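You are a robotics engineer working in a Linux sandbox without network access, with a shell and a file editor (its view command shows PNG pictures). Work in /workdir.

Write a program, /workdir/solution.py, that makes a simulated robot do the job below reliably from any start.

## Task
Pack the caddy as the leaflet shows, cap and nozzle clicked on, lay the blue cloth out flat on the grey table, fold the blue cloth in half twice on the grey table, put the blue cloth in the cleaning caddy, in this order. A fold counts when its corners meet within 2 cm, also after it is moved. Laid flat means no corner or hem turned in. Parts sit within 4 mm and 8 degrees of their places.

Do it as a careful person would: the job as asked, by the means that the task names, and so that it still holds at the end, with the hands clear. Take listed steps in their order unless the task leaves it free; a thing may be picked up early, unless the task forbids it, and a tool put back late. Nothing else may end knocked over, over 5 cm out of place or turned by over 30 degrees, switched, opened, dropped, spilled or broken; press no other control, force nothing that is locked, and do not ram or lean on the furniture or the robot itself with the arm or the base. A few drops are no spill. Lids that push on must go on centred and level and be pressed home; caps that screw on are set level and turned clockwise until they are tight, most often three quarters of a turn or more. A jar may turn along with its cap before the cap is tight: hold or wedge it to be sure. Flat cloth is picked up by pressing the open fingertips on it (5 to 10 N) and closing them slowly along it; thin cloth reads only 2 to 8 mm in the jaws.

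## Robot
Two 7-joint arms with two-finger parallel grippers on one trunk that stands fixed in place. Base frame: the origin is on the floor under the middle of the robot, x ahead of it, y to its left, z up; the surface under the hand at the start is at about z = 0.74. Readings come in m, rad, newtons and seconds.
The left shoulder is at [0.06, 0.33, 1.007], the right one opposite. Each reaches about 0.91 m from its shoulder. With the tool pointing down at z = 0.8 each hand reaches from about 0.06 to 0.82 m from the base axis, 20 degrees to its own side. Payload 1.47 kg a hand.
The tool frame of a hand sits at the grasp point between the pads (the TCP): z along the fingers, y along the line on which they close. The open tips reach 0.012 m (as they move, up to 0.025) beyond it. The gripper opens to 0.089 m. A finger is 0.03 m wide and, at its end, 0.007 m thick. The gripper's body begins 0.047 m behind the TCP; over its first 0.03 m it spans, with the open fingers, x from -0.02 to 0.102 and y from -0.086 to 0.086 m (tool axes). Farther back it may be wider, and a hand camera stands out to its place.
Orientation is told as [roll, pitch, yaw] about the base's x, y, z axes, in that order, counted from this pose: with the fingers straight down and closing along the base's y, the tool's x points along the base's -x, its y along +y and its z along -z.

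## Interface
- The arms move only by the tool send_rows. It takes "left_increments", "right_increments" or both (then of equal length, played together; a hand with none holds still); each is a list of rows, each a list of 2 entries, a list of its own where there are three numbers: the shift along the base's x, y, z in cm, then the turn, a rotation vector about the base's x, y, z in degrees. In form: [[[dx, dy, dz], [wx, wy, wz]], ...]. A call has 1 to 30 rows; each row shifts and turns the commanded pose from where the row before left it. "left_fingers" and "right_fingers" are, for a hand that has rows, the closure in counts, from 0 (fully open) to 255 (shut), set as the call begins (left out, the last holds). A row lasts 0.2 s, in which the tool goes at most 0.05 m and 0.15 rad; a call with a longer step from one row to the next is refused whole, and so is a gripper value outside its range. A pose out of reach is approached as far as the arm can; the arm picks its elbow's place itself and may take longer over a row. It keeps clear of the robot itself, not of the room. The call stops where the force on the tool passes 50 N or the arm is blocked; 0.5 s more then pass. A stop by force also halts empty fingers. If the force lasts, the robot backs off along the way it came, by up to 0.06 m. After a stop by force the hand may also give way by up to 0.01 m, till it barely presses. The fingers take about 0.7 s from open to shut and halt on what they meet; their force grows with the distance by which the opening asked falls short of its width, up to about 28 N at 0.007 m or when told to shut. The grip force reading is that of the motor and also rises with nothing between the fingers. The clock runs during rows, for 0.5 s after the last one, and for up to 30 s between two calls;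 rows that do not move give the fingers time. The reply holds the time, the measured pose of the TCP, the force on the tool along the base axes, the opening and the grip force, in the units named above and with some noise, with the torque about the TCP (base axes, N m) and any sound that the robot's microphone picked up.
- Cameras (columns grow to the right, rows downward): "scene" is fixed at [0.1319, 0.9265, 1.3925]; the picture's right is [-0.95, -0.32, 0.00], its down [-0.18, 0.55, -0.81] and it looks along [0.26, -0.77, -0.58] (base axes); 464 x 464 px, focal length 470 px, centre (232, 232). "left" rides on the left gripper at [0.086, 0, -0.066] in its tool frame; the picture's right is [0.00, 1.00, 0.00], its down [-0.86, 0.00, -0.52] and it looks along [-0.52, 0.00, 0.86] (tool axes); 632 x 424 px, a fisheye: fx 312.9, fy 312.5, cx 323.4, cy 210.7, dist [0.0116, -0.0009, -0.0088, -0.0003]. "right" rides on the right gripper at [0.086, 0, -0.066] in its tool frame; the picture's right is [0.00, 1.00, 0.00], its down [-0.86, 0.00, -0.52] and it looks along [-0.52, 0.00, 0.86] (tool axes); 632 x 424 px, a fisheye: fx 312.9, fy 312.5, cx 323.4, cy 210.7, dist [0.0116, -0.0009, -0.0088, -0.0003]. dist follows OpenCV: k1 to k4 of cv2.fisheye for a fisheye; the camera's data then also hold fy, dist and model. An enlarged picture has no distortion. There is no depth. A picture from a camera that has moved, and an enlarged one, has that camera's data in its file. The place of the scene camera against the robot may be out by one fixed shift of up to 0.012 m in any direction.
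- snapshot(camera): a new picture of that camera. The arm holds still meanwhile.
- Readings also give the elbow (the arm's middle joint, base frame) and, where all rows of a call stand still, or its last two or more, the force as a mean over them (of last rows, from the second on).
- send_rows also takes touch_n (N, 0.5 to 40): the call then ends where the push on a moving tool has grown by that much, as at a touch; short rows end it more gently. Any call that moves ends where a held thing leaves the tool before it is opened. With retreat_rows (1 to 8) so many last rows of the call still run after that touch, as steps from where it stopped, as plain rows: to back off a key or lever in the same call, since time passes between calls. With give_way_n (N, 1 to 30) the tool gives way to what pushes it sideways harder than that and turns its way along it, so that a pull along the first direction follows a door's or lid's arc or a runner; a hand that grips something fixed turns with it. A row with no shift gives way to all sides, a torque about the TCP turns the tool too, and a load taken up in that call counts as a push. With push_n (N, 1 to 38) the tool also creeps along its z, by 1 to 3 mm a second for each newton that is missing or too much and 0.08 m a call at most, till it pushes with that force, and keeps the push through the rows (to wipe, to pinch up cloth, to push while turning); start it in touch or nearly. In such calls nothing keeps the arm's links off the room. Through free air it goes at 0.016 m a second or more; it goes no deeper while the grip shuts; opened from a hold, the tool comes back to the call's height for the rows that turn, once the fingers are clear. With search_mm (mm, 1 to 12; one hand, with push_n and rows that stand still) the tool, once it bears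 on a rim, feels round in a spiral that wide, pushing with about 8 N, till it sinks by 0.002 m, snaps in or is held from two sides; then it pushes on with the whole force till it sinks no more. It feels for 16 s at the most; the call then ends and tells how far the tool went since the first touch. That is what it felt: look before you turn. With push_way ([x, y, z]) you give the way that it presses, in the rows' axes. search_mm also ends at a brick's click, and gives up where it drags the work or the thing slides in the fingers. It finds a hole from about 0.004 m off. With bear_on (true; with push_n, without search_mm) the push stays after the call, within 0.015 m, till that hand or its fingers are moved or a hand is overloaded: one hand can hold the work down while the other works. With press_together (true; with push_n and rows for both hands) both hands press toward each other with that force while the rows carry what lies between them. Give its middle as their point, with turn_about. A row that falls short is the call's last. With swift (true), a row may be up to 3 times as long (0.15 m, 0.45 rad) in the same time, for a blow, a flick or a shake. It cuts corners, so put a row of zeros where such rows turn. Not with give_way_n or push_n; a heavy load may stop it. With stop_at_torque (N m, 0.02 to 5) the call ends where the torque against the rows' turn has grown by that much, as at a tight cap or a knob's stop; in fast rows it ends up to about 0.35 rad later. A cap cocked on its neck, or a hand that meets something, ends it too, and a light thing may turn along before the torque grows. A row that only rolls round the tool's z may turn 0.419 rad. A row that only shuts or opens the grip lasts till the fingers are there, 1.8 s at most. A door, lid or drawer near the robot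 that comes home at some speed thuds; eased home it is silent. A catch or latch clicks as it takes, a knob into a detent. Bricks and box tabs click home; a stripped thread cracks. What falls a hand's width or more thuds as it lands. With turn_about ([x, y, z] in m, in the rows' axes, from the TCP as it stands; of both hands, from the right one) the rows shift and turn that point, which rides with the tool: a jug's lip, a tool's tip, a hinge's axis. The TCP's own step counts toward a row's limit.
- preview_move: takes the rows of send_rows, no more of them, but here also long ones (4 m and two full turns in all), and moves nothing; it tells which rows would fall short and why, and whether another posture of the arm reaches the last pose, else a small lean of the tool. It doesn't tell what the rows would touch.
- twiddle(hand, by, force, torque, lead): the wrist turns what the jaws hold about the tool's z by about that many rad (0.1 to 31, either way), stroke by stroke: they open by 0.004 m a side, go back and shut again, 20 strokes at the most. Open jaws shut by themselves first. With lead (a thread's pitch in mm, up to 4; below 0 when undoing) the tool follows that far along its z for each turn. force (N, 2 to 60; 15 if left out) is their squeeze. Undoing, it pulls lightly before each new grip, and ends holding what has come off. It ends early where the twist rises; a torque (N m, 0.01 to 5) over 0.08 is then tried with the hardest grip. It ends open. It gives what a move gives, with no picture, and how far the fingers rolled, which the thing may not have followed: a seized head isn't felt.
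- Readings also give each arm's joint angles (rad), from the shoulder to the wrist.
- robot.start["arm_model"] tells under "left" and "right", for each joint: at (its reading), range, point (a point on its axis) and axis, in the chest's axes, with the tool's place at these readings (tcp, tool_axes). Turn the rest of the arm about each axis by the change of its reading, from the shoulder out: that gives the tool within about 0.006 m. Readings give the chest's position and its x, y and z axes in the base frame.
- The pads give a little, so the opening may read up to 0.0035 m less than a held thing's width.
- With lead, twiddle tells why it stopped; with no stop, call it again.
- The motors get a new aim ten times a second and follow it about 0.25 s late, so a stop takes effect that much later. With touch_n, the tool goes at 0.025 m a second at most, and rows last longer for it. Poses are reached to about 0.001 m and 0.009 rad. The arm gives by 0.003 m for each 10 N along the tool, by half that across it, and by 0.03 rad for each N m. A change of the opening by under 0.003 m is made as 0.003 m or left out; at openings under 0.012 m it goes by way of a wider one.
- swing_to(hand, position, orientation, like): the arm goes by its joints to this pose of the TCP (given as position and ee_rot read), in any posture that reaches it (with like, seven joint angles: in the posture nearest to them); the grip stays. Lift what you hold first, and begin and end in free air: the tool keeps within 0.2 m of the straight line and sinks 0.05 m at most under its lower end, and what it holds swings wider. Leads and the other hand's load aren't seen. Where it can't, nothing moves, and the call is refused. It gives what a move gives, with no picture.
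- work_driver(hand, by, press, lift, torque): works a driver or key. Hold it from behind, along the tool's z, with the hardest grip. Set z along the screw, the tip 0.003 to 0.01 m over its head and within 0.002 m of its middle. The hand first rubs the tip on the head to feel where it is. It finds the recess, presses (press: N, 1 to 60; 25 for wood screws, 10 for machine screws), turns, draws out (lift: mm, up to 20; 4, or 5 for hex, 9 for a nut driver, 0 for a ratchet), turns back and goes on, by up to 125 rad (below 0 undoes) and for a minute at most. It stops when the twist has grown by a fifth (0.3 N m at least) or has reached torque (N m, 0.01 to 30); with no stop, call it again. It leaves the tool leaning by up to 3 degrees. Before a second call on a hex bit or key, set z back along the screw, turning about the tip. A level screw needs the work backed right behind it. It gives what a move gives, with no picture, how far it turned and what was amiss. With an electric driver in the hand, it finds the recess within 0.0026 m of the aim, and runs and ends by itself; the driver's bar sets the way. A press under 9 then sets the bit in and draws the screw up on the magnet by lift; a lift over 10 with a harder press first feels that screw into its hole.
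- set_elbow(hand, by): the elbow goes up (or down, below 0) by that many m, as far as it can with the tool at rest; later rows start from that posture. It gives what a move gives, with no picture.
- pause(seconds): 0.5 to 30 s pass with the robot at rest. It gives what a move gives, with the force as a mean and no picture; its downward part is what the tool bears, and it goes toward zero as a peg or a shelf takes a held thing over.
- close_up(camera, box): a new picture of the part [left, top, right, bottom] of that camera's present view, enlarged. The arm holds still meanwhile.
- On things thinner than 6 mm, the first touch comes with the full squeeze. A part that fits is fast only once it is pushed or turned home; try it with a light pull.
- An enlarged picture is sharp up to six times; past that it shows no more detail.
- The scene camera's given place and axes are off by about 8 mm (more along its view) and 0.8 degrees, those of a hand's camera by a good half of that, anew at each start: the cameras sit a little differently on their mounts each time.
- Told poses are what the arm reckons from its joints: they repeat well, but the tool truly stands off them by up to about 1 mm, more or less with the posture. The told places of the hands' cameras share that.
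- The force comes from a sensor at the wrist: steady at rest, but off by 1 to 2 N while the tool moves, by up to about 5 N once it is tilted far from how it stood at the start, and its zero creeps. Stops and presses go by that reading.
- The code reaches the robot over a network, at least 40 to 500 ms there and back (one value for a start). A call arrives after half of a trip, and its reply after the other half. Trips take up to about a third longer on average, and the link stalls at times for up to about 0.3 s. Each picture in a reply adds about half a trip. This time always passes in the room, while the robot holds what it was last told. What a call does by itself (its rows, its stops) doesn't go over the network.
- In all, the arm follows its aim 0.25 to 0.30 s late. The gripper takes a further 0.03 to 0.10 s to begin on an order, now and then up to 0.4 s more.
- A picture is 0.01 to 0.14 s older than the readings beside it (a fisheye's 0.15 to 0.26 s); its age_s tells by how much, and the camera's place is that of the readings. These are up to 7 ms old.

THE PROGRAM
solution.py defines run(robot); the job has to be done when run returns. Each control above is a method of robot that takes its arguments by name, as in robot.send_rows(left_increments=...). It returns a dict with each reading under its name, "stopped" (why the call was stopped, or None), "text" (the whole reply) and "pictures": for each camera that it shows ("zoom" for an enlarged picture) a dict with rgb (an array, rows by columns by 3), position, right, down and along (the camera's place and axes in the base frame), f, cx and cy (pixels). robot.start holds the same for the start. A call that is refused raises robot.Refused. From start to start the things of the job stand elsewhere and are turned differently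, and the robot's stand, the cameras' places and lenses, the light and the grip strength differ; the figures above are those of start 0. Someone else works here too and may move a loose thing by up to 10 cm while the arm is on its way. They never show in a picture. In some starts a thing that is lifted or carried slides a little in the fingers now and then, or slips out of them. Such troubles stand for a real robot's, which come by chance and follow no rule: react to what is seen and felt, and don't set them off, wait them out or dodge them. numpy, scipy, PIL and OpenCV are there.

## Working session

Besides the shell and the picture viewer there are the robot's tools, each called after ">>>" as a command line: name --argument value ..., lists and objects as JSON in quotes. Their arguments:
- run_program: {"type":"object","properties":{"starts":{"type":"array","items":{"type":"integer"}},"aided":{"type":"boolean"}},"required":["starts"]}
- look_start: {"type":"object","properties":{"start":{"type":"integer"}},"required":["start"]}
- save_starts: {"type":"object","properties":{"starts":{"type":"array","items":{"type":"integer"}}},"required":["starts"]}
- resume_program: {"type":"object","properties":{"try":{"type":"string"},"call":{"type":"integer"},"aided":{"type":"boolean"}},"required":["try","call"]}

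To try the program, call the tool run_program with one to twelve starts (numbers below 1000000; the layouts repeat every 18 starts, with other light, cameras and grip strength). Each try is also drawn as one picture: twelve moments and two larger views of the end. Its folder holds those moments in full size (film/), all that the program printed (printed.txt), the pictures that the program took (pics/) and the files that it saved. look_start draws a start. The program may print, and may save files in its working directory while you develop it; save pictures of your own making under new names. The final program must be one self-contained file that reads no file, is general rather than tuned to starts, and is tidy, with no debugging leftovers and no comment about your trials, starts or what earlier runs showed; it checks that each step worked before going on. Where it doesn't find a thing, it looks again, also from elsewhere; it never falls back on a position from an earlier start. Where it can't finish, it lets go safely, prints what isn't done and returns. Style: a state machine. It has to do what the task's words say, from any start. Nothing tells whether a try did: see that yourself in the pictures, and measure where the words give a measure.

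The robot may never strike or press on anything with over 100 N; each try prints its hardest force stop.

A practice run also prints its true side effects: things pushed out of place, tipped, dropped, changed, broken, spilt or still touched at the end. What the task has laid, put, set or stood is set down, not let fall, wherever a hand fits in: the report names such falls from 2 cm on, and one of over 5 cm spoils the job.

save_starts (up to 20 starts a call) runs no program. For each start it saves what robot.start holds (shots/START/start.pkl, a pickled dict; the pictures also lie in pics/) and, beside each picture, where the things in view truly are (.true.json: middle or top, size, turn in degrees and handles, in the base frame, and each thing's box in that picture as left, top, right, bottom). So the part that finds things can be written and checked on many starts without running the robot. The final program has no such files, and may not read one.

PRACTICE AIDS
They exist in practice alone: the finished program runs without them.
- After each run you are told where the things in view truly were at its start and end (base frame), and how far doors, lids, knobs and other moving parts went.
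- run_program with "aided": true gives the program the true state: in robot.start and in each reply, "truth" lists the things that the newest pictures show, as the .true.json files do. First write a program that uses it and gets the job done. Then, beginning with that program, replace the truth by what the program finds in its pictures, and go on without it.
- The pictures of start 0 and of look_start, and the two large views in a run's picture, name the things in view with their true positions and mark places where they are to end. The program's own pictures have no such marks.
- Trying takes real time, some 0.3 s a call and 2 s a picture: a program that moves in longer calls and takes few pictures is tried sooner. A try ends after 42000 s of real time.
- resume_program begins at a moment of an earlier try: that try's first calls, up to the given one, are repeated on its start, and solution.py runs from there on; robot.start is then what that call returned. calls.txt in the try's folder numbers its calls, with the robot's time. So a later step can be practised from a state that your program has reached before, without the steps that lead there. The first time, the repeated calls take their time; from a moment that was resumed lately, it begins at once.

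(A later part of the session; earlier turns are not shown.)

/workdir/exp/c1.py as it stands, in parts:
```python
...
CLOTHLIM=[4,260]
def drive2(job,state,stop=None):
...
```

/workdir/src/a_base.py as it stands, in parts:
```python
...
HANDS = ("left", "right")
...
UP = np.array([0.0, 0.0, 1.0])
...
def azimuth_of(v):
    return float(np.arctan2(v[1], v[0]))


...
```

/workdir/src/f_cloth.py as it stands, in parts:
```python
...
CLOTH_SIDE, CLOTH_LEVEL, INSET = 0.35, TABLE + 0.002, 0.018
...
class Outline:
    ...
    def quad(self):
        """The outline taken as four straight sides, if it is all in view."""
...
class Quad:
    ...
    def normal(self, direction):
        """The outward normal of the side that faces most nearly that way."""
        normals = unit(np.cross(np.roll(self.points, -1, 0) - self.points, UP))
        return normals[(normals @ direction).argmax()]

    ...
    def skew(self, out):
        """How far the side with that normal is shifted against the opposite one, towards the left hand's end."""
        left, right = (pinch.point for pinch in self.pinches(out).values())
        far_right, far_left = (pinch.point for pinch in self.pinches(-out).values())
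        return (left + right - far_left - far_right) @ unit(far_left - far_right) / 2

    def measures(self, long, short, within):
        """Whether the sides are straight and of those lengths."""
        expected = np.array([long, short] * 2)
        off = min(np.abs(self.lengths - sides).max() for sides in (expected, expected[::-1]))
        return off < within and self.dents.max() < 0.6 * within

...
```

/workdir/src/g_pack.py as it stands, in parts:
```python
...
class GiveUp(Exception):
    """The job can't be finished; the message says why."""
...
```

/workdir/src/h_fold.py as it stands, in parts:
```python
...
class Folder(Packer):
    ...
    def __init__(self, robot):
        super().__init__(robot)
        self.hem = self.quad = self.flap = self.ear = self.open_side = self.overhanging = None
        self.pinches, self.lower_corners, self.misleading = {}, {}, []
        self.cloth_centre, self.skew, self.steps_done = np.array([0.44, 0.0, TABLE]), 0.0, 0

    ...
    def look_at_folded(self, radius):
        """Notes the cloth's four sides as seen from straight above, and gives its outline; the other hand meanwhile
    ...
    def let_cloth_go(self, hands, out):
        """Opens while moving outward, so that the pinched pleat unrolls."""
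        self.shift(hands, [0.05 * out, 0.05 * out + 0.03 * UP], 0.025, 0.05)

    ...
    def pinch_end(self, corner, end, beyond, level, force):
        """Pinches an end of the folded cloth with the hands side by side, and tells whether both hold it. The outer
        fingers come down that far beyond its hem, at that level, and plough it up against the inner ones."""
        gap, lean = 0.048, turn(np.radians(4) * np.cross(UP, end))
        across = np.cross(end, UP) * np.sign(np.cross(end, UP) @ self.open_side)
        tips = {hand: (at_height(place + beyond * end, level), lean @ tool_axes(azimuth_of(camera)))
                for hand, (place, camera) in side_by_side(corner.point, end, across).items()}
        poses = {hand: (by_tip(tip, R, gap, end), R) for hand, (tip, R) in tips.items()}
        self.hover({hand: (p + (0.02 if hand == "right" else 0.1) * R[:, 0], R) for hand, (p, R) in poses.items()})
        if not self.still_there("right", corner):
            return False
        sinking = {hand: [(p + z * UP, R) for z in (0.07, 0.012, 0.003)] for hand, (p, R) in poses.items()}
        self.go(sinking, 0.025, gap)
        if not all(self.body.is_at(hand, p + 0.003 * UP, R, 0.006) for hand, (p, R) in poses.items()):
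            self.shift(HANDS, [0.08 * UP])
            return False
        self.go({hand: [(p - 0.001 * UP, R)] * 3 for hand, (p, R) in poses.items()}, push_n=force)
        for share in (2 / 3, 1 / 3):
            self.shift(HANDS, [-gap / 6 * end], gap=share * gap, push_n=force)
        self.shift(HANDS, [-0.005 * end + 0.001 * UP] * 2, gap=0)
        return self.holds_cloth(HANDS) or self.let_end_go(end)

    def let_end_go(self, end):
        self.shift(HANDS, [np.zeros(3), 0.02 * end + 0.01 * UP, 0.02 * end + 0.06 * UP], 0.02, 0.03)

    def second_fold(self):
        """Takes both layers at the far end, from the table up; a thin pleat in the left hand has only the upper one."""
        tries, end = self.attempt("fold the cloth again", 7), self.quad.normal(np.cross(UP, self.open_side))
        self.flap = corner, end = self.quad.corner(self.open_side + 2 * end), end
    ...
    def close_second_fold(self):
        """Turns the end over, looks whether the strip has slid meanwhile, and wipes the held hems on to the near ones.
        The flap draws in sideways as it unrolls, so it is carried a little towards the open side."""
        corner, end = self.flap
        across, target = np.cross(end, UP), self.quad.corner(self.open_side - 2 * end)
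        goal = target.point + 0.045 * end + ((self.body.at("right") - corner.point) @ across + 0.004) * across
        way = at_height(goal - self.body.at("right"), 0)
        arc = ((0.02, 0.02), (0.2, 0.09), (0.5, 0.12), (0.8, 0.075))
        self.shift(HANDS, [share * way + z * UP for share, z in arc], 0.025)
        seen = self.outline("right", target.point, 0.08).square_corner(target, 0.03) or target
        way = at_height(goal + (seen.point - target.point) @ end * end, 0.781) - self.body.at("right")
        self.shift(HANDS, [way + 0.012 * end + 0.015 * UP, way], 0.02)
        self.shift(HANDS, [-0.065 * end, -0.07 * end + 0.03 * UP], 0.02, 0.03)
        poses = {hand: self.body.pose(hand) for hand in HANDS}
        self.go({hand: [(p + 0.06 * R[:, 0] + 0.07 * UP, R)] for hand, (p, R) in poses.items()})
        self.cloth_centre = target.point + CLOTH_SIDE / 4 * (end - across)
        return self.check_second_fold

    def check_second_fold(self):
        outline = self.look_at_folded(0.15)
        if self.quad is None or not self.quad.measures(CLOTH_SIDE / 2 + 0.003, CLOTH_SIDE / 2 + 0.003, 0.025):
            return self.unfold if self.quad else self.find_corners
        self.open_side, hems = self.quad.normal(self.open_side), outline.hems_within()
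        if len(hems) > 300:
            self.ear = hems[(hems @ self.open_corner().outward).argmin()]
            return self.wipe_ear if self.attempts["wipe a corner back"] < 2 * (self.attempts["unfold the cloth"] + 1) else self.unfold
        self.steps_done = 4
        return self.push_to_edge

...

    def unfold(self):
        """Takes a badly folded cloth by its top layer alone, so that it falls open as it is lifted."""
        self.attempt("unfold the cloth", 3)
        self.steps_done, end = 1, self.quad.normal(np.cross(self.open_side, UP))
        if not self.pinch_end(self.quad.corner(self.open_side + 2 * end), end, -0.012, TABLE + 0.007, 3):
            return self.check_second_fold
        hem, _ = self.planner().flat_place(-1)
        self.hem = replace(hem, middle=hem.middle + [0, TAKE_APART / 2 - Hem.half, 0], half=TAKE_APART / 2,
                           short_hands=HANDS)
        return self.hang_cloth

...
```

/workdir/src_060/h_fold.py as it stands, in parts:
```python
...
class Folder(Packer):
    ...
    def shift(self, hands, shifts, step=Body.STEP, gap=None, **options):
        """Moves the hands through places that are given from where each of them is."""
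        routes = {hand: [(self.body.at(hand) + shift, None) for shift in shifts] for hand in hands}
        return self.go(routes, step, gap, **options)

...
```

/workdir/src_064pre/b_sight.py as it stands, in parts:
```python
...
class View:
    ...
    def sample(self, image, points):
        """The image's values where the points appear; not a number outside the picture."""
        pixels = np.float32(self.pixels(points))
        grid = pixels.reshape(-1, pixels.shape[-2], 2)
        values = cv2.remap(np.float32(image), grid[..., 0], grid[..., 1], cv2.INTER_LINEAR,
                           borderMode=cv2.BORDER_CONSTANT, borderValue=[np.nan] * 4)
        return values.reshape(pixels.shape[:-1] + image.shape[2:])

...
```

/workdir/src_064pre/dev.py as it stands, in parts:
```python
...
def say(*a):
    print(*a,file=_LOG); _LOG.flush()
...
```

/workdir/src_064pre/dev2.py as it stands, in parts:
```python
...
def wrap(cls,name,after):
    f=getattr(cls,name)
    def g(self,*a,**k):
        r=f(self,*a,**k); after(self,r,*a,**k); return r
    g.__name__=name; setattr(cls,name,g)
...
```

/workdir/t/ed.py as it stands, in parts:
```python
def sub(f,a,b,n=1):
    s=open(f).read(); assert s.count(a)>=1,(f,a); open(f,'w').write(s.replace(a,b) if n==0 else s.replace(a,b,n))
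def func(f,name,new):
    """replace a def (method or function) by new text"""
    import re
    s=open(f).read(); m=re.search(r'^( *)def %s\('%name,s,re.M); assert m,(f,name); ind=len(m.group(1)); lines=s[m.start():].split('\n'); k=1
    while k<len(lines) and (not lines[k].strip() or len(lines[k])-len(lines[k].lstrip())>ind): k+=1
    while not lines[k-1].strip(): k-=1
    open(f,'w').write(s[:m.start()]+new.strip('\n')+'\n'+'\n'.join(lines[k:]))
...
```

>>> run_program --starts '[161,162,163,165,166,167,169,170,171,143]' --aided true

```text
start 161: the program ran to its end; ended at 139 s after 70 calls; force stops 0; side effects: none; picture: runs/065_start161/film.png
truly, at the start (base frame, m): cleaning caddy middle [0.434, -0.47, 0.755], turned 94.0 degrees; screen spray middle [0.387, 0.133, 0.758], turned -3.0 degrees; keyboard brush middle [0.375, 0.266, 0.802], turned -92.0 degrees; air blower middle [0.487, 0.373, 0.766], turned 166.0 degrees; spray cap middle [0.472, 0.245, 0.773], turned 160.0 degrees; blower nozzle middle [0.396, 0.301, 0.764], turned -120.0 degrees; blue cloth middle [0.444, -0.077, 0.762], its own corners [[0.463, 0.032, 0.741], [0.378, -0.065, 0.741], [0.396, -0.206, 0.741], [0.536, -0.009, 0.742]], 27% lying open; grey table top [0.595, -0.085, 0.74], turned 90.0 degrees; cleaning caddy top [0.47, -0.467, 0.745], turned 94.0 degrees; parts board middle [0.375, 0.266, 0.753], turned -92.0 degrees; teal t-shirt middle [0.813, -0.486, 0.776], its own corners (two of the hem, then the upper outer ends) [[0.734, -0.49, 0.745], [0.806, -0.482, 0.745], [0.862, -0.584, 0.745], [0.758, -0.409, 0.745]], the middle of its top edge [0.897, -0.509, 0.749], 20% lying open
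truly, at the end (base frame, m): cleaning caddy middle [0.434, -0.47, 0.755], turned 94.0 degrees; screen spray middle [0.387, 0.133, 0.758], turned -3.0 degrees; keyboard brush middle [0.375, 0.266, 0.802], turned -92.0 degrees; air blower middle [0.487, 0.373, 0.766], turned 166.0 degrees; spray cap middle [0.472, 0.245, 0.773], turned 160.0 degrees; blower nozzle middle [0.396, 0.301, 0.764], turned -120.0 degrees; blue cloth middle [0.419, -0.092, 0.744], its own corners [[0.234, -0.116, 0.742], [0.511, -0.229, 0.743], [0.515, -0.232, 0.741], [0.238, -0.114, 0.741]], 48% lying open; grey table top [0.595, -0.085, 0.74], turned 90.0 degrees; cleaning caddy top [0.47, -0.467, 0.745], turned 94.0 degrees
GIVEUP unfold
0 packed 3 done t=138 open 0.48 top 33 MISS 4 5 [ 4  2 -1] [ 4 -3 -2]

start 162: the program ran to its end; ended at 156 s after 75 calls; force stops 0; side effects: none; picture: runs/065_start162/film.png
truly, at the start (base frame, m): cleaning caddy middle [0.472, -0.429, 0.755], turned 90.0 degrees; screen spray middle [0.522, 0.172, 0.758], turned -156.0 degrees; keyboard brush middle [0.402, 0.252, 0.802], turned -66.0 degrees; air blower middle [0.544, 0.315, 0.805], turned 124.0 degrees; spray cap middle [0.347, 0.208, 0.773], turned 173.0 degrees; blower nozzle middle [0.436, 0.308, 0.764], turned -93.0 degrees; blue cloth middle [0.446, -0.007, 0.761], its own corners [[0.474, 0.104, 0.741], [0.386, -0.002, 0.741], [0.39, -0.12, 0.741], [0.54, 0.032, 0.744]], 24% lying open; grey table top [0.595, -0.085, 0.74], turned 90.0 degrees; cleaning caddy top [0.508, -0.429, 0.745], turned 90.0 degrees; parts board middle [0.402, 0.252, 0.753], turned -66.0 degrees
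truly, at the end (base frame, m): cleaning caddy middle [0.472, -0.429, 0.755], turned 90.0 degrees; screen spray middle [0.522, 0.172, 0.758], turned -156.0 degrees; keyboard brush middle [0.402, 0.252, 0.802], turned -66.0 degrees; air blower middle [0.544, 0.315, 0.805], turned 124.0 degrees; spray cap middle [0.347, 0.208, 0.773], turned 173.0 degrees; blower nozzle middle [0.436, 0.308, 0.764], turned -93.0 degrees; blue cloth middle [0.435, -0.032, 0.744], its own corners [[0.251, -0.069, 0.741], [0.538, -0.158, 0.743], [0.546, -0.163, 0.741], [0.259, -0.067, 0.741]], 48% lying open; grey table top [0.595, -0.085, 0.74], turned 90.0 degrees; cleaning caddy top [0.508, -0.429, 0.745], turned 90.0 degrees
GIVEUP unfold
0 packed 3 done t=155 open 0.48 top 33 MISS 8 9 [8 2 0] [ 8 -5 -2]

start 163: the program ran to its end; ended at 197 s after 92 calls; force stops 0; side effects: none; picture: runs/065_start163/film.png
truly, at the start (base frame, m): cleaning caddy middle [0.453, -0.323, 0.755], turned -135.0 degrees; screen spray middle [0.612, 0.462, 0.759], turned 4.0 degrees; keyboard brush middle [0.486, 0.341, 0.802], turned -87.0 degrees; air blower middle [0.639, 0.314, 0.805], turned 128.0 degrees; spray cap middle [0.362, 0.298, 0.773], turned -163.0 degrees; blower nozzle middle [0.346, 0.393, 0.746], turned 98.0 degrees; blue cloth middle [0.441, 0.025, 0.761], its own corners [[0.445, 0.136, 0.741], [0.406, 0.023, 0.741], [0.403, -0.119, 0.741], [0.537, 0.071, 0.742]], 24% lying open; grey table top [0.595, 0.015, 0.74], turned 90.0 degrees; cleaning caddy top [0.427, -0.297, 0.745], turned -135.0 degrees; parts board middle [0.486, 0.341, 0.753], turned -87.0 degrees
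truly, at the end (base frame, m): cleaning caddy middle [0.453, -0.323, 0.755], turned -135.0 degrees; screen spray middle [0.612, 0.462, 0.759], turned 4.0 degrees; keyboard brush middle [0.486, 0.341, 0.802], turned -87.0 degrees; air blower middle [0.639, 0.314, 0.805], turned 128.0 degrees; spray cap middle [0.362, 0.298, 0.773], turned -163.0 degrees; blower nozzle middle [0.346, 0.393, 0.746], turned 98.0 degrees; blue cloth middle [0.429, 0.056, 0.743], its own corners [[0.249, -0.009, 0.743], [0.558, -0.049, 0.743], [0.56, -0.051, 0.741], [0.254, -0.01, 0.741]], 48% lying open; grey table top [0.595, 0.015, 0.74], turned 90.0 degrees; cleaning caddy top [0.427, -0.297, 0.745], turned -135.0 degrees
truly, parts that move: cardboard file first side turns from 90 (shut) to 0 (open) degrees: -0 at the start, -0 to -0 on the way, -0 at the end; cardboard file second side turns from 90 (shut) to 0 (open) degrees: -0 at the start, -0 to -0 on the way, -0 at the end; cardboard file low outer wall turns from 90 (shut) to 0 (open) degrees: 0 at the start, 0 to 0 on the way, 0 at the end; cardboard file second side low ear turns from 90 (shut) to 0 (open) degrees: 0 at the start, 0 to 0 on the way, 0 at the end
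GIVEUP unfold
0 packed 3 done t=197 open 0.48 top 34 MISS 5 3 [ 5 -1 -2] [ 2 -2 -2]

start 165: the program ran to its end; ended at 163 s after 87 calls; force stops 0; side effects: none; picture: runs/065_start165/film.png
truly, at the start (base frame, m): cleaning caddy middle [0.467, -0.447, 0.755], turned 127.0 degrees; screen spray middle [0.473, 0.212, 0.811], turned 85.0 degrees; keyboard brush middle [0.42, 0.249, 0.802], turned -102.0 degrees; air blower middle [0.56, 0.236, 0.805], turned -67.0 degrees; spray cap middle [0.302, 0.248, 0.773], turned 34.0 degrees; blower nozzle middle [0.343, 0.19, 0.746], turned -178.0 degrees; blue cloth middle [0.359, -0.024, 0.76], its own corners [[0.404, 0.068, 0.741], [0.307, 0.009, 0.741], [0.276, -0.134, 0.741], [0.471, -0.032, 0.741]], 25% lying open; grey table top [0.595, -0.085, 0.74], turned 90.0 degrees; cleaning caddy top [0.496, -0.425, 0.745], turned 127.0 degrees; parts board middle [0.42, 0.249, 0.753], turned -102.0 degrees; caddy leaflet middle [0.838, -0.096, 0.873], turned -87.0 degrees
truly, at the end (base frame, m): cleaning caddy middle [0.467, -0.447, 0.755], turned 127.0 degrees; screen spray middle [0.473, 0.212, 0.811], turned 85.0 degrees; keyboard brush middle [0.42, 0.249, 0.802], turned -102.0 degrees; air blower middle [0.56, 0.236, 0.805], turned -67.0 degrees; spray cap middle [0.302, 0.248, 0.773], turned 34.0 degrees; blower nozzle middle [0.343, 0.19, 0.746], turned -178.0 degrees; blue cloth middle [0.361, 0.004, 0.744], its own corners [[0.252, -0.047, 0.742], [0.245, -0.042, 0.746], [0.267, -0.05, 0.749], [0.258, -0.05, 0.741]], 27% lying open; grey table top [0.595, -0.085, 0.74], turned 90.0 degrees; cleaning caddy top [0.496, -0.425, 0.745], turned 127.0 degrees; parts board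 middle [0.42, 0.249, 0.753], turned -102.0 degrees
0 packed 4 done t=163 open 0.27 top 20 SPREAD xy 23 3d 23 [[-4, 0, 1], [-11, 5, 5]

start 166: the program ran to its end; ended at 197 s after 94 calls; force stops 0; side effects: none; picture: runs/065_start166/film.png
truly, at the start (base frame, m): cleaning caddy middle [0.435, -0.289, 0.755], turned 151.0 degrees; screen spray middle [0.458, 0.396, 0.811], turned -94.0 degrees; keyboard brush middle [0.396, 0.401, 0.802], turned -94.0 degrees; air blower middle [0.52, 0.287, 0.766], turned 3.0 degrees; spray cap middle [0.224, 0.464, 0.754], turned -156.0 degrees; blower nozzle middle [0.409, 0.352, 0.746], turned -78.0 degrees; blue cloth middle [0.41, 0.029, 0.763], its own corners [[0.447, 0.132, 0.741], [0.374, 0.061, 0.741], [0.345, -0.113, 0.741], [0.52, 0.069, 0.742]], 26% lying open; grey table top [0.595, 0.015, 0.74], turned 90.0 degrees; cleaning caddy top [0.452, -0.257, 0.745], turned 151.0 degrees; parts board middle [0.396, 0.401, 0.753], turned -94.0 degrees
truly, at the end (base frame, m): cleaning caddy middle [0.435, -0.289, 0.755], turned 151.0 degrees; screen spray middle [0.458, 0.398, 0.811], turned -94.0 degrees; keyboard brush middle [0.396, 0.401, 0.802], turned -94.0 degrees; air blower middle [0.52, 0.287, 0.766], turned 3.0 degrees; spray cap middle [0.224, 0.464, 0.754], turned -156.0 degrees; blower nozzle middle [0.409, 0.352, 0.746], turned -78.0 degrees; blue cloth middle [0.347, 0.086, 0.743], its own corners [[0.238, 0.037, 0.743], [0.236, 0.04, 0.744], [0.253, 0.034, 0.75], [0.243, 0.035, 0.741]], 27% lying open; grey table top [0.595, 0.015, 0.74], turned 90.0 degrees; cleaning caddy top [0.452, -0.257, 0.745], turned 151.0 degrees; parts board middle [0.396, 0.401,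 0.753], turned -94.0 degrees
truly, parts that move: cardboard file low inner wall turns from 90 (shut) to 0 (open) degrees: -0 at the start, -0 to -0 on the way, -0 at the end
0 packed 4 done t=196 open 0.27 top 15 SPREAD xy 18 3d 19 [[-5, 0, 2], [-7, 3, 3],

start 167: the program ran to its end; ended at 127 s after 60 calls; force stops 0; side effects: none; picture: runs/065_start167/film.png
truly, at the start (base frame, m): cleaning caddy middle [0.417, -0.348, 0.755], turned 25.0 degrees; screen spray middle [0.561, 0.254, 0.758], turned -175.0 degrees; keyboard brush middle [0.393, 0.349, 0.802], turned -86.0 degrees; air blower middle [0.533, 0.464, 0.766], turned -2.0 degrees; spray cap middle [0.336, 0.379, 0.773], turned 66.0 degrees; blower nozzle middle [0.205, 0.307, 0.746], turned -29.0 degrees; blue cloth middle [0.45, 0.09, 0.759], its own corners [[0.491, 0.197, 0.741], [0.421, 0.1, 0.741], [0.368, -0.042, 0.741], [0.555, 0.11, 0.742]], 26% lying open; grey table top [0.595, 0.015, 0.74], turned 90.0 degrees; cleaning caddy top [0.432, -0.381, 0.745], turned 25.0 degrees; parts board middle [0.393, 0.349, 0.753], turned -86.0 degrees
truly, at the end (base frame, m): cleaning caddy middle [0.417, -0.348, 0.755], turned 25.0 degrees; screen spray middle [0.561, 0.254, 0.758], turned -175.0 degrees; keyboard brush middle [0.393, 0.349, 0.802], turned -86.0 degrees; air blower middle [0.533, 0.464, 0.766], turned -2.0 degrees; spray cap middle [0.336, 0.379, 0.773], turned 66.0 degrees; blower nozzle middle [0.205, 0.307, 0.746], turned -29.0 degrees; blue cloth middle [0.476, 0.023, 0.742], its own corners [[0.288, -0.021, 0.742], [0.606, -0.098, 0.743], [0.608, -0.101, 0.741], [0.295, -0.018, 0.741]], 50% lying open; grey table top [0.595, 0.015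, 0.74], turned 90.0 degrees; cleaning caddy top [0.432, -0.381, 0.745], turned 25.0 degrees
GIVEUP unfold
0 packed 3 done t=127 open 0.50 top 21 MISS 7 4 [ 7  3 -1] [ 2 -3 -2]

start 169: the program ran to its end; ended at 147 s after 64 calls; force stops 0; side effects: none; picture: runs/065_start169/film.png
truly, at the start (base frame, m): cleaning caddy middle [0.426, -0.499, 0.755], turned 35.0 degrees; screen spray middle [0.435, 0.359, 0.811], turned 170.0 degrees; keyboard brush middle [0.53, 0.314, 0.802], turned -101.0 degrees; air blower middle [0.678, 0.253, 0.805], turned 65.0 degrees; spray cap middle [0.376, 0.33, 0.773], turned -13.0 degrees; blower nozzle middle [0.601, 0.265, 0.764], turned 72.0 degrees; blue cloth middle [0.484, -0.026, 0.759], its own corners [[0.514, 0.082, 0.741], [0.456, -0.024, 0.741], [0.409, -0.156, 0.741], [0.592, 0.017, 0.744]], 27% lying open; grey table top [0.595, -0.085, 0.74], turned 90.0 degrees; cleaning caddy top [0.447, -0.529, 0.745], turned 35.0 degrees; parts board middle [0.53, 0.314, 0.753], turned -101.0 degrees
truly, at the end (base frame, m): cleaning caddy middle [0.426, -0.499, 0.755], turned 35.0 degrees; screen spray middle [0.435, 0.359, 0.811], turned 170.0 degrees; keyboard brush middle [0.53, 0.314, 0.802], turned -101.0 degrees; air blower middle [0.678, 0.253, 0.805], turned 65.0 degrees; spray cap middle [0.376, 0.33, 0.773], turned -13.0 degrees; blower nozzle middle [0.601, 0.265, 0.764], turned 72.0 degrees; blue cloth middle [0.385, 0.037, 0.744], its own corners [[0.277, -0.016, 0.743], [0.267, -0.007, 0.747], [0.293, -0.022, 0.746], [0.282, -0.015, 0.741]], 28% lying open; grey table top [0.595, -0.085, 0.74], turned 90.0 degrees; cleaning caddy top [0.447, -0.529, 0.745], turned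 35.0 degrees; parts board middle [0.53, 0.314, 0.753], turned -101.0 degrees
0 packed 4 done t=145 open 0.28 top 22 SPREAD xy 30 3d 30 [[-3, -1, 2], [-13, 8, 6

start 170: the program ran to its end; ended at 143 s after 72 calls; force stops 0; side effects: none; picture: runs/065_start170/film.png
truly, at the start (base frame, m): cleaning caddy middle [0.445, -0.357, 0.755], turned -143.0 degrees; screen spray middle [0.314, 0.271, 0.811], turned -145.0 degrees; keyboard brush middle [0.392, 0.246, 0.802], turned -106.0 degrees; air blower middle [0.61, 0.161, 0.766], turned 86.0 degrees; spray cap middle [0.421, 0.339, 0.755], turned -103.0 degrees; blower nozzle middle [0.265, 0.3, 0.764], turned 166.0 degrees; blue cloth middle [0.444, -0.012, 0.759], its own corners [[0.477, 0.078, 0.741], [0.372, 0.005, 0.741], [0.369, -0.109, 0.741], [0.568, 0.027, 0.746]], 28% lying open; grey table top [0.595, -0.085, 0.74], turned 90.0 degrees; cleaning caddy top [0.423, -0.328, 0.745], turned -143.0 degrees; parts board middle [0.392, 0.246, 0.753], turned -106.0 degrees
truly, at the end (base frame, m): cleaning caddy middle [0.445, -0.357, 0.755], turned -143.0 degrees; screen spray middle [0.316, 0.287, 0.811], turned -134.0 degrees; keyboard brush middle [0.397, 0.276, 0.802], turned -96.0 degrees; air blower middle [0.61, 0.161, 0.766], turned 86.0 degrees; spray cap middle [0.421, 0.339, 0.755], turned -103.0 degrees; blower nozzle middle [0.262, 0.307, 0.764], turned 175.0 degrees; blue cloth middle [0.338, 0.027, 0.744], its own corners [[0.234, -0.025, 0.743], [0.228, -0.019, 0.744], [0.244, -0.026, 0.758], [0.237, -0.025, 0.741]], 26% lying open; grey table top [0.595, -0.085, 0.74], turned 90.0 degrees; cleaning caddy top [0.423, -0.328, 0.745], turned -143.0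 degrees; parts board middle [0.397, 0.276, 0.753], turned -96.0 degrees
0 packed 4 done t=143 open 0.26 top 21 SPREAD xy 17 3d 22 [[-2, -1, 2], [-8, 5, 3]

start 171: the program ran to its end; ended at 137 s after 70 calls; force stops 0; side effects: none; picture: runs/065_start171/film.png
truly, at the start (base frame, m): cleaning caddy middle [0.485, -0.422, 0.755], turned 75.0 degrees; screen spray middle [0.331, 0.294, 0.811], turned 116.0 degrees; keyboard brush middle [0.457, 0.334, 0.802], turned -73.0 degrees; air blower middle [0.541, 0.243, 0.766], turned 60.0 degrees; spray cap middle [0.413, 0.25, 0.754], turned -163.0 degrees; blower nozzle middle [0.553, 0.427, 0.754], turned 178.0 degrees; blue cloth middle [0.418, 0.067, 0.762], its own corners [[0.452, 0.169, 0.741], [0.358, 0.083, 0.741], [0.358, -0.044, 0.741], [0.514, 0.126, 0.742]], 25% lying open; grey table top [0.595, -0.035, 0.74], turned 90.0 degrees; cleaning caddy top [0.52, -0.432, 0.745], turned 75.0 degrees; parts board middle [0.457, 0.334, 0.753], turned -73.0 degrees
truly, at the end (base frame, m): cleaning caddy middle [0.485, -0.422, 0.755], turned 75.0 degrees; screen spray middle [0.331, 0.294, 0.811], turned 116.0 degrees; keyboard brush middle [0.457, 0.334, 0.802], turned -73.0 degrees; air blower middle [0.541, 0.243, 0.766], turned 60.0 degrees; spray cap middle [0.413, 0.25, 0.754], turned -163.0 degrees; blower nozzle middle [0.553, 0.427, 0.754], turned 178.0 degrees; blue cloth middle [0.477, 0.029, 0.743], its own corners [[0.294, -0.022, 0.742], [0.595, -0.084, 0.743], [0.597, -0.089, 0.741], [0.298, -0.021, 0.741]], 48% lying open; grey table top [0.595, -0.035, 0.74], turned 90.0 degrees; cleaning caddy top [0.52, -0.432, 0.745], turned 75.0 degrees
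GIVEUP unfold
0 packed 3 done t=136 open 0.48 top 27 MISS 4 5 [ 4  1 -1] [ 2 -5 -2]

start 143: the program ran to its end; ended at 196 s after 96 calls; force stops 0; side effects: cc cloth on the floor; picture: runs/065_start143/film.png
truly, at the start (base frame, m): cleaning caddy middle [0.434, -0.47, 0.755], turned 94.0 degrees; screen spray middle [0.387, 0.134, 0.758], turned -3.0 degrees; keyboard brush middle [0.375, 0.266, 0.802], turned -92.0 degrees; air blower middle [0.486, 0.373, 0.766], turned 166.0 degrees; spray cap middle [0.472, 0.245, 0.773], turned 160.0 degrees; blower nozzle middle [0.396, 0.301, 0.764], turned -120.0 degrees; blue cloth middle [0.444, -0.077, 0.762], its own corners [[0.463, 0.032, 0.741], [0.378, -0.064, 0.741], [0.397, -0.206, 0.741], [0.536, -0.008, 0.742]], 27% lying open; grey table top [0.595, -0.085, 0.74], turned 90.0 degrees; cleaning caddy top [0.47, -0.467, 0.745], turned 94.0 degrees; parts board middle [0.375, 0.266, 0.753], turned -92.0 degrees; teal t-shirt middle [0.813, -0.485, 0.776], its own corners (two of the hem, then the upper outer ends) [[0.734, -0.49, 0.745], [0.806, -0.482, 0.745], [0.863, -0.584, 0.745], [0.758, -0.409, 0.745]], the middle of its top edge [0.897, -0.508, 0.749], 20% lying open; returns basket middle [0.81, -0.495, 0.76], turned -90.0 degrees
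truly, at the end (base frame, m): cleaning caddy middle [0.434, -0.47, 0.755], turned 94.0 degrees; screen spray middle [0.387, 0.134, 0.758], turned -3.0 degrees; keyboard brush middle [0.375, 0.266, 0.802], turned -92.0 degrees; air blower middle [0.486, 0.373, 0.766], turned 166.0 degrees; spray cap middle [0.472, 0.245, 0.773], turned 160.0 degrees; blower nozzle middle [0.396, 0.301, 0.764], turned -120.0 degrees; blue cloth middle [0.221, -0.159, 0.03], its own corners [[0.258, -0.105, 0.001], [0.186, -0.124, 0.024], [0.161, -0.141, 0.011], [0.24, -0.149, 0.001]], 18% lying open; grey table top [0.595, -0.085, 0.74], turned 90.0 degrees; cleaning caddy top [0.47, -0.467, 0.745], turned 94.0 degrees; parts board middle [0.375, 0.266, 0.753], turned -92.0 degrees
GIVEUP dev limit
0 packed 1 done t=195 open 0.18 top -645 MISS 47 32 [-18 -44   0] [-25 -17 -13]
```

```bash
cd /workdir && python3 t/cs.py 065; for s in 161 167 165 169; do echo == $s; grep -A40 " SECOND_FOLD" runs/065_start$s/log.txt | grep -v "slab" | cut -c1-170 | head -14; done; echo == 143; grep -v "slab\|pinch" runs/065_start143/log.txt | cut -c1-200 | sed -n 8,60p
```

```text
065_143 . T L319 sk11 F1[2 4 -1|2 -9 -2] g7.5/2.7 F2(37,37) F2? . . . .
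065_161 . T L319 sk11 F1[4 1 -1|5 -5 -2] F1[4 1 -1|4 -3 -2] F1[4 2 -1|4 -3 -2] U
065_162 . T L248 sk22 F1[8 2 0|10 -6 -2] F1[8 2 0|9 -6 -2] F1[8 2 0|8 -5 -2] U
065_163 . D . D . T L325 sk4 F1[4 -1 -2|4 -3 -2] F1[4 -1 -2|2 -2 -2] F1[5 -1 -2|2 -2 -2] U
065_165 . T L248 . T L318 sk1 F1[4 -5 -1|1 -1 -2] g8.8/2.4 F2(23,23)
065_166 . . T L219 . T L297 sk1 F1[1 -7 -1|-1 1 -1] g7.2/7.2 F2(18,19)
065_167 . T L316 sk10 F1[7 3 -1|3 -4 -2] F1[7 3 -1|2 -3 -2] U
065_169 . T L321 sk8 F1[4 2 -1|4 -5 -2] g8.1/2.5 F2(30,30)
065_170 . . T L324 sk8 F1[4 -1 -2|1 -5 -2] g7.3/5.5 F2(17,22)
065_171 . T L320 sk12 F1[3 2 -1|5 -7 -2] F1[4 2 -1|3 -6 -2] F1[4 1 -1|2 -5 -2] U
== 161
#50 t=91 real=232 SECOND_FOLD gaps 88.7 88.7 apart 375 open 0.52 top 12 MISS 4 7 [ 4  1 -1] [ 5 -5 -2]
      holds [('l', 7.6, 0.7664), ('r', 0.0, 0.7674)]
#57 t=109 real=305 CHECK_FIRST_FOLD gaps 29.5 30.1 apart 128 open 0.50 top 24 MISS 4 5 [ 4  1 -1] [ 4 -3 -2]
      quad len [182 332 172 357] dents [1 4 3 7] tips [ 7  2 10  9] ['--', 'C0[-1 -3]', 'C2[5 7]', '--'] #60
#60 t=115 real=314 SECOND_FOLD gaps 88.7 88.4 apart 372 open 0.50 top 24 MISS 4 5 [ 4  1 -1] [ 4 -3 -2]
      holds [('l', 7.6, 0.7664), ('r', 0.0, 0.7676)]
#67 t=132 real=384 CHECK_FIRST_FOLD gaps 29.5 30.1 apart 129 open 0.48 top 33 MISS 4 5 [ 4  2 -1] [ 4 -3 -2]
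      quad len [185 308 171 360] dents [ 1  9  3 16] tips [ 9  3 20 20] ['--', 'C0[-2 -4]', 'C2[10 16]', '--'] #70
#70 t=138 real=392 UNFOLD gaps 88.7 88.7 apart 377 open 0.48 top 33 MISS 4 5 [ 4  2 -1] [ 4 -3 -2]
GIVEUP unfold
== 167
#50 t=104 real=269 SECOND_FOLD gaps 88.4 88.4 apart 376 open 0.51 top 10 MISS 7 5 [ 7  3 -1] [ 3 -4 -2]
      holds [('l', 8.0, 0.7667), ('r', 0.8, 0.7685)]
#57 t=121 real=330 CHECK_FIRST_FOLD gaps 30.0 29.6 apart 128 open 0.50 top 21 MISS 7 4 [ 7  3 -1] [ 2 -3 -2]
      quad len [179 330 177 356] dents [1 1 3 8] tips [ 5  1  6 11] ['--', 'C0[0 0]', 'C1[4 4]', '--'] #60
#60 t=127 real=339 UNFOLD gaps 88.8 88.8 apart 378 open 0.50 top 21 MISS 7 4 [ 7  3 -1] [ 2 -3 -2]
GIVEUP unfold
== 165
#73 t=134 real=401 SECOND_FOLD gaps 88.8 88.8 apart 420 open 0.52 top 11 MISS 6 2 [ 4 -5 -1] [ 1 -1 -2]
      holds [('l', 8.8, 0.7666), ('r', 2.4, 0.7668)]
#79 t=148 real=460 CLOSE_SECOND_FOLD gaps 8.8 2.4 apart 126 open 0.48 top 19 MISS 5 16 [ 3 -5 -1] [16 -5 -1]
      square C0[-11  -4] s-2.20 blunt 11 88 MISS 6 85 [ 4 -5 -1] [ 68  30 -42] #81
#84 t=157 real=516 CHECK_SECOND_FOLD gaps 29.5 29.5 apart 248 open 0.27 top 20 SPREAD xy 23 3d 23 [[-4, 0, 1], [-11, 5, 5], [12, -3, 8], [3, -3, 0]] at [256 -47 741]
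      quad len [175 178 188 182] dents [1 0 6 0] tips [2 1 3 8] ['--', '--', 'C1[-1 -3]', '--'] #87
      hems 0
#87 t=163 real=524 PUSH_TO_EDGE gaps 88.8 88.8 apart 457 open 0.27 top 20 SPREAD xy 23 3d 23 [[-4, 0, 1], [-11, 5, 5], [12, -3, 8], [3, -3, 0]] at [256 -47 741]
== 169
#50 t=111 real=273 SECOND_FOLD gaps 88.8 88.5 apart 525 open 0.51 top 9 MISS 4 6 [ 4  2 -1] [ 4 -5 -2]
      holds [('l', 8.1, 0.7666), ('r', 2.5, 0.7681)]
#56 t=128 real=333 CLOSE_SECOND_FOLD gaps 8.1 2.5 apart 125 open 0.48 top 19 MISS 5 22 [ 5  1 -1] [21 -7 -1]
      square C0[-5  3] s-0.48 blunt 4 89 MISS 4 103 [ 4  1 -1] [ 70  57 -50] #58
#61 t=139 real=408 CHECK_SECOND_FOLD gaps 30.0 29.7 apart 247 open 0.28 top 22 SPREAD xy 30 3d 30 [[-3, -1, 2], [-13, 8, 6], [13, -7, 5], [2, 0, 0]] at [280 -15 741]
      quad len [173 180 194 182] dents [1 1 5 2] tips [4 2 6 5] ['--', '--', 'C1[-5 -7]', '--'] #64
      hems 0
#64 t=145 real=418 PUSH_TO_EDGE gaps 88.8 88.8 apart 544 open 0.28 top 22 SPREAD xy 30 3d 30 [[-3, -1, 2], [-13, 8, 6], [13, -7, 5], [2, 0, 0]] at [280 -15 741]
== 143
#16 t=21 real=54 FIND_CORNERS gaps 88.7 88.7 apart 729 open 0.27 top 76 C [[463, 32, 1], [378, -64, 1], [397, -206, 1], [536, -8, 2]]
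      choose take_hem [('l', 'C3[-1 -1] s0.71', ''), ('r', 'C2[-1  0] s0.63', '')] out 6 [ 450 -125] #21 top 0.73/1 C3 C2; 0.40/1 C3 --; 0.39/1 C3 --;
#21 t=32 real=73 TAKE_HEM gaps 88.7 88.7 apart 300 open 0.27 top 76 C [[463, 32, 1], [378, -64, 1], [397, -206, 1], [536, -8, 2]]
      holds [('l', 88.7, 1.0468)]
      holds [('r', 88.7, 1.0463)]
      holds [('l', 2.5, 0.7659)]
      holds [('r', 2.5, 0.7662)]
#27 t=48 real=90 HANG_CLOTH gaps 2.5 2.5 apart 196 open 0.27 top 71 C [[466, 31, 1], [378, -64, 1], [401, -191, 1], [524, -16, 1]]
      holds [('l', 2.5, 1.115), ('r', 2.5, 1.116)]
   #29 send_rows STOP stopped in row 1 (right hand): the force on the tool changed by as much as was asked; the commanded pose now l
      holds [('l', 2.5, 1.1188), ('r', 2.5, 1.1184)]
#29 t=55 real=117 DRAW_OUT gaps 2.5 2.5 apart 319 open 0.06 top 371 C [[179, 28, 33], [212, -300, 37], [236, -329, 354], [207, 13, 341]]
#31 t=61 real=139 CHECK_FLAT gaps 50.5 50.5 apart 315 open 0.98 top 9 C [[252, 38, 1], [299, -303, 1], [643, -282, 1], [601, 66, 1]]
      quad len [351 342 349 357] dents [8 5 2 3] tips [8 3 6 3] ['C3[0 4]', 'C0[ 0 -5]', 'C1[-5 -3]', 'C2[ 0 -2]'] #34
#34 t=67 real=146 FIRST_FOLD gaps 88.5 88.5 apart 352 open 0.98 top 9 C [[252, 38, 1], [299, -303, 1], [643, -282, 1], [601, 66, 1]]
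      strip [ 0.4248 -0.0905  0.74  ] turn 66
      lift side -172 skew 11
      holds [('l', 88.5, 1.1384)]
      holds [('r', 88.5, 1.0597)]
      holds [('l', 2.5, 0.766)]
      holds [('r', 2.7, 0.766)]
#41 t=85 real=191 LAY_HALF gaps 2.5 2.5 apart 304 open 0.12 top 372 C [[208, -160, 356], [518, -301, 357], [537, -304, 37], [204, -189, 41]]
      holds [('l', 2.5, 0.8448), ('r', 2.5, 0.8447)]
      square C3[-6 -4] s-1.32 blunt 2 95 C [[286, 6, 81], [596, -130, 81], [562, -251, 1], [245, -106, 19]] #44
      square C2[-3  1] s0.73 blunt 1 95 C [[286, 7, 81], [596, -130, 81], [562, -251, 1], [245, -106, 19]] #45
#45 t=91 real=224 CLOSE_FIRST_FOLD gaps 2.5 2.5 apart 302 open 0.56 top 95 C [[286, 7, 81], [596, -130, 81], [562, -251, 1], [245, -106, 19]]
#47 t=95 real=245 CHECK_FIRST_FOLD gaps 50.0 50.5 apart 302 open 0.52 top 12 MISS 4 9 [ 2  4 -1] [ 2 -9 -2]
      quad len [179 354 174 357] dents [1 2 1 4] tips [5 2 1 6] ['--', 'C0[-1  2]', 'C2[0 2]', '--'] #50
#50 t=101 real=254 SECOND_FOLD gaps 88.7 88.5 apart 376 open 0.52 top 12 MISS 4 9 [ 2  4 -1] [ 2 -9 -2]
   #52 send_rows TEXT left hand out of reach, approached as far as the arm can: row 5 (row 5: the arm is stretched; short by 0.018 m and 0.0 rad)
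      holds [('l', 7.5, 0.7662), ('r', 2.7, 0.7672)]
#56 t=117 real=312 CLOSE_SECOND_FOLD gaps 7.5 2.7 apart 126 open 0.47 top 22 MISS 5 8 [2 5 0] [ 2 -8 -1]
      square C0[-2  3] s-0.07 blunt 3 92 MISS 4 94 [2 4 0] [ 82  19 -43] #58
#61 t=126 real=376 CHECK_SECOND_FOLD gaps 29.5 30.0 apart 248 open 0.28 top 37 SPREAD xy 37 3d 37 [[-1, 1, 1], [-16, 6, 0], [15, -15, 3], [1, 6, 0]] at [ 226 -111  741]
      quad len [164 188 201 182] dents [0 3 7 8] tips [9 5 9 4] ['--', '--', 'C1[-7 -6]', '--'] #64
      hems 302
#64 t=132 real=385 WIPE_EAR gaps 88.5 88.5 apart 409 open 0.28 top 37 SPREAD xy 37 3d 37 [[-1, 1, 1], [-16, 6, 0], [15, -15, 3], [1, 6, 0]] at [ 226 -111  741]
#67 t=145 real=439 CHECK_SECOND_FOLD gaps 0.0 88.5 apart 472 open 0.18 top -645 MISS 47 32 [-18 -44   0] [-25 -17 -13]
      quad None #75
#75 t=149 real=471 FIND_CORNERS gaps 88.7 88.5 apart 424 open 0.18 top -645 MISS 47 32 [-18 -44   0] [-25 -17 -13]
#78 t=155 real=490 FIND_CLOTH gaps 88.7 88.5 apart 300 open 0.18 top -645 MISS 47 32 [-18 -44   0] [-25 -17 -13]
#81 t=163 real=522 FIND_CORNERS gaps 88.7 88.5 apart 889 open 0.18 top -645 MISS 47 32 [-18 -44   0] [-25 -17 -13]
#84 t=167 real=542 FIND_CLOTH gaps 88.7 88.5 apart 300 open 0.18 top -645 MISS 47 32 [-18 -44   0] [-25 -17 -13]
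#87 t=174 real=564 FIND_CORNERS gaps 88.7 88.5 apart 642 open 0.18 top -645 MISS 47 32 [-18 -44   0] [-25 -17 -13]
#90 t=179 real=582 FIND_CLOTH gaps 88.7 88.5 apart 299 open 0.18 top -645 MISS 47 32 [-18 -44   0] [-25 -17 -13]
#93 t=189 real=615 FIND_CORNERS gaps 88.7 88.5 apart 1049 open 0.18 top -645 MISS 47 32 [-18 -44   0] [-25 -17 -13]
#96 t=195 real=641 FIND_CLOTH gaps 88.7 88.5 apart 299 open 0.18 top -645 MISS 47 32 [-18 -44   0] [-25 -17 -13]
GIVEUP dev limit
```

```bash
cd /workdir && python3 - <<'E'
exec(open('t/ed.py').read())
func(H,'wipe_ear','')
s=open(H).read().replace('\n\n\n\n    def unfold','\n\n    def unfold').replace('\n\n\n    def unfold','\n\n    def unfold'); open(H,'w').write(s)
func(H,'check_second_fold','''
    def check_second_fold(self):
        outline, side = self.look_at_folded(0.15), CLOTH_SIDE / 2 + 0.003
        if self.quad is None or not self.quad.measures(side, side, 0.025) or outline.has_ear():
            return self.unfold if self.quad else self.find_corners
        self.steps_done, self.open_side = 4, self.quad.normal(self.open_side)
        return self.push_to_edge
''')
func(F,'hems_within','''
    def has_ear(self):
        """Whether a corner lies turned back on top: its raised hems draw thin dark lines well inside the four sides."""
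        u, v = (np.linspace(0, 1, 180)[:, None] * side for side in self.quad.points[[1, 3]] - self.quad.points[0])
        points = self.quad.points[0] + u[:, None] + v + 0.004 * UP
        shade = np.log(np.fmax(self.view.sample(cv2.GaussianBlur(self.view.rgb[..., 2], (0, 0), 1.5), points), 0.02))
        lines = cv2.morphologyEx(shade, cv2.MORPH_BLACKHAT, cv2.getStructuringElement(cv2.MORPH_ELLIPSE, (11, 11)))
        return (lines[30:-30, 30:-30] > 0.1).sum() > 280
''')
sub(H,'self.flap = self.ear = ','self.flap = ')
func(H,'let_end_go','''
    def let_end_go(self, end):
        """Lifts the end a little and draws it out straight while the fingers open."""
        self.shift(HANDS, [0.01 * end + 0.03 * UP], 0.015)
        self.let_cloth_go(HANDS, end)
''')
E
cat > exp/de.py <<'E'
wrap(ClothPlanner,'side_to_lift',lambda s,r,q,*a:say('      lift side %d skew %d'%(np.degrees(azimuth_of(r)),1000*q.skew(r))))
wrap(Outline,'has_ear',lambda s,r:say('      ear',r))
class Ear(ClothOnly):
    def close_second_fold(self):
        if self.attempts["fold the cloth again"]==1:
            self.let_end_go(self.flap[1]); self.attempts["fold the cloth again"]=3; return self.check_first_fold
        return super().close_second_fold()
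    def unfold(self): raise GiveUp('unfold')
    def push_to_edge(self): return None
def experiment(robot):
    CLOTHLIM[:]=[4,300]
    j=Ear(robot); drive2(j,j.look_round)
E
./mkp.sh exp/c1.py exp/de.py; sed -n '/def check_second_fold/,/def open_corner/p' src/h_fold.py
```

```text
    def check_second_fold(self):
        outline, side = self.look_at_folded(0.15), CLOTH_SIDE / 2 + 0.003
        if self.quad is None or not self.quad.measures(side, side, 0.025) or outline.has_ear():
            return self.unfold if self.quad else self.find_corners
        self.steps_done, self.open_side = 4, self.quad.normal(self.open_side)
        return self.push_to_edge

    def unfold(self):
        """Takes a badly folded cloth by its top layer alone, so that it falls open as it is lifted."""
        self.attempt("unfold the cloth", 3)
        self.steps_done, end = 1, self.quad.normal(np.cross(self.open_side, UP))
        if not self.pinch_end(self.quad.corner(self.open_side + 2 * end), end, -0.012, TABLE + 0.007, 3):
            return self.check_second_fold
        hem, _ = self.planner().flat_place(-1)
        self.hem = replace(hem, middle=hem.middle + [0, TAKE_APART / 2 - Hem.half, 0], half=TAKE_APART / 2,
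                           short_hands=HANDS)
        return self.hang_cloth

    def open_corner(self):
```

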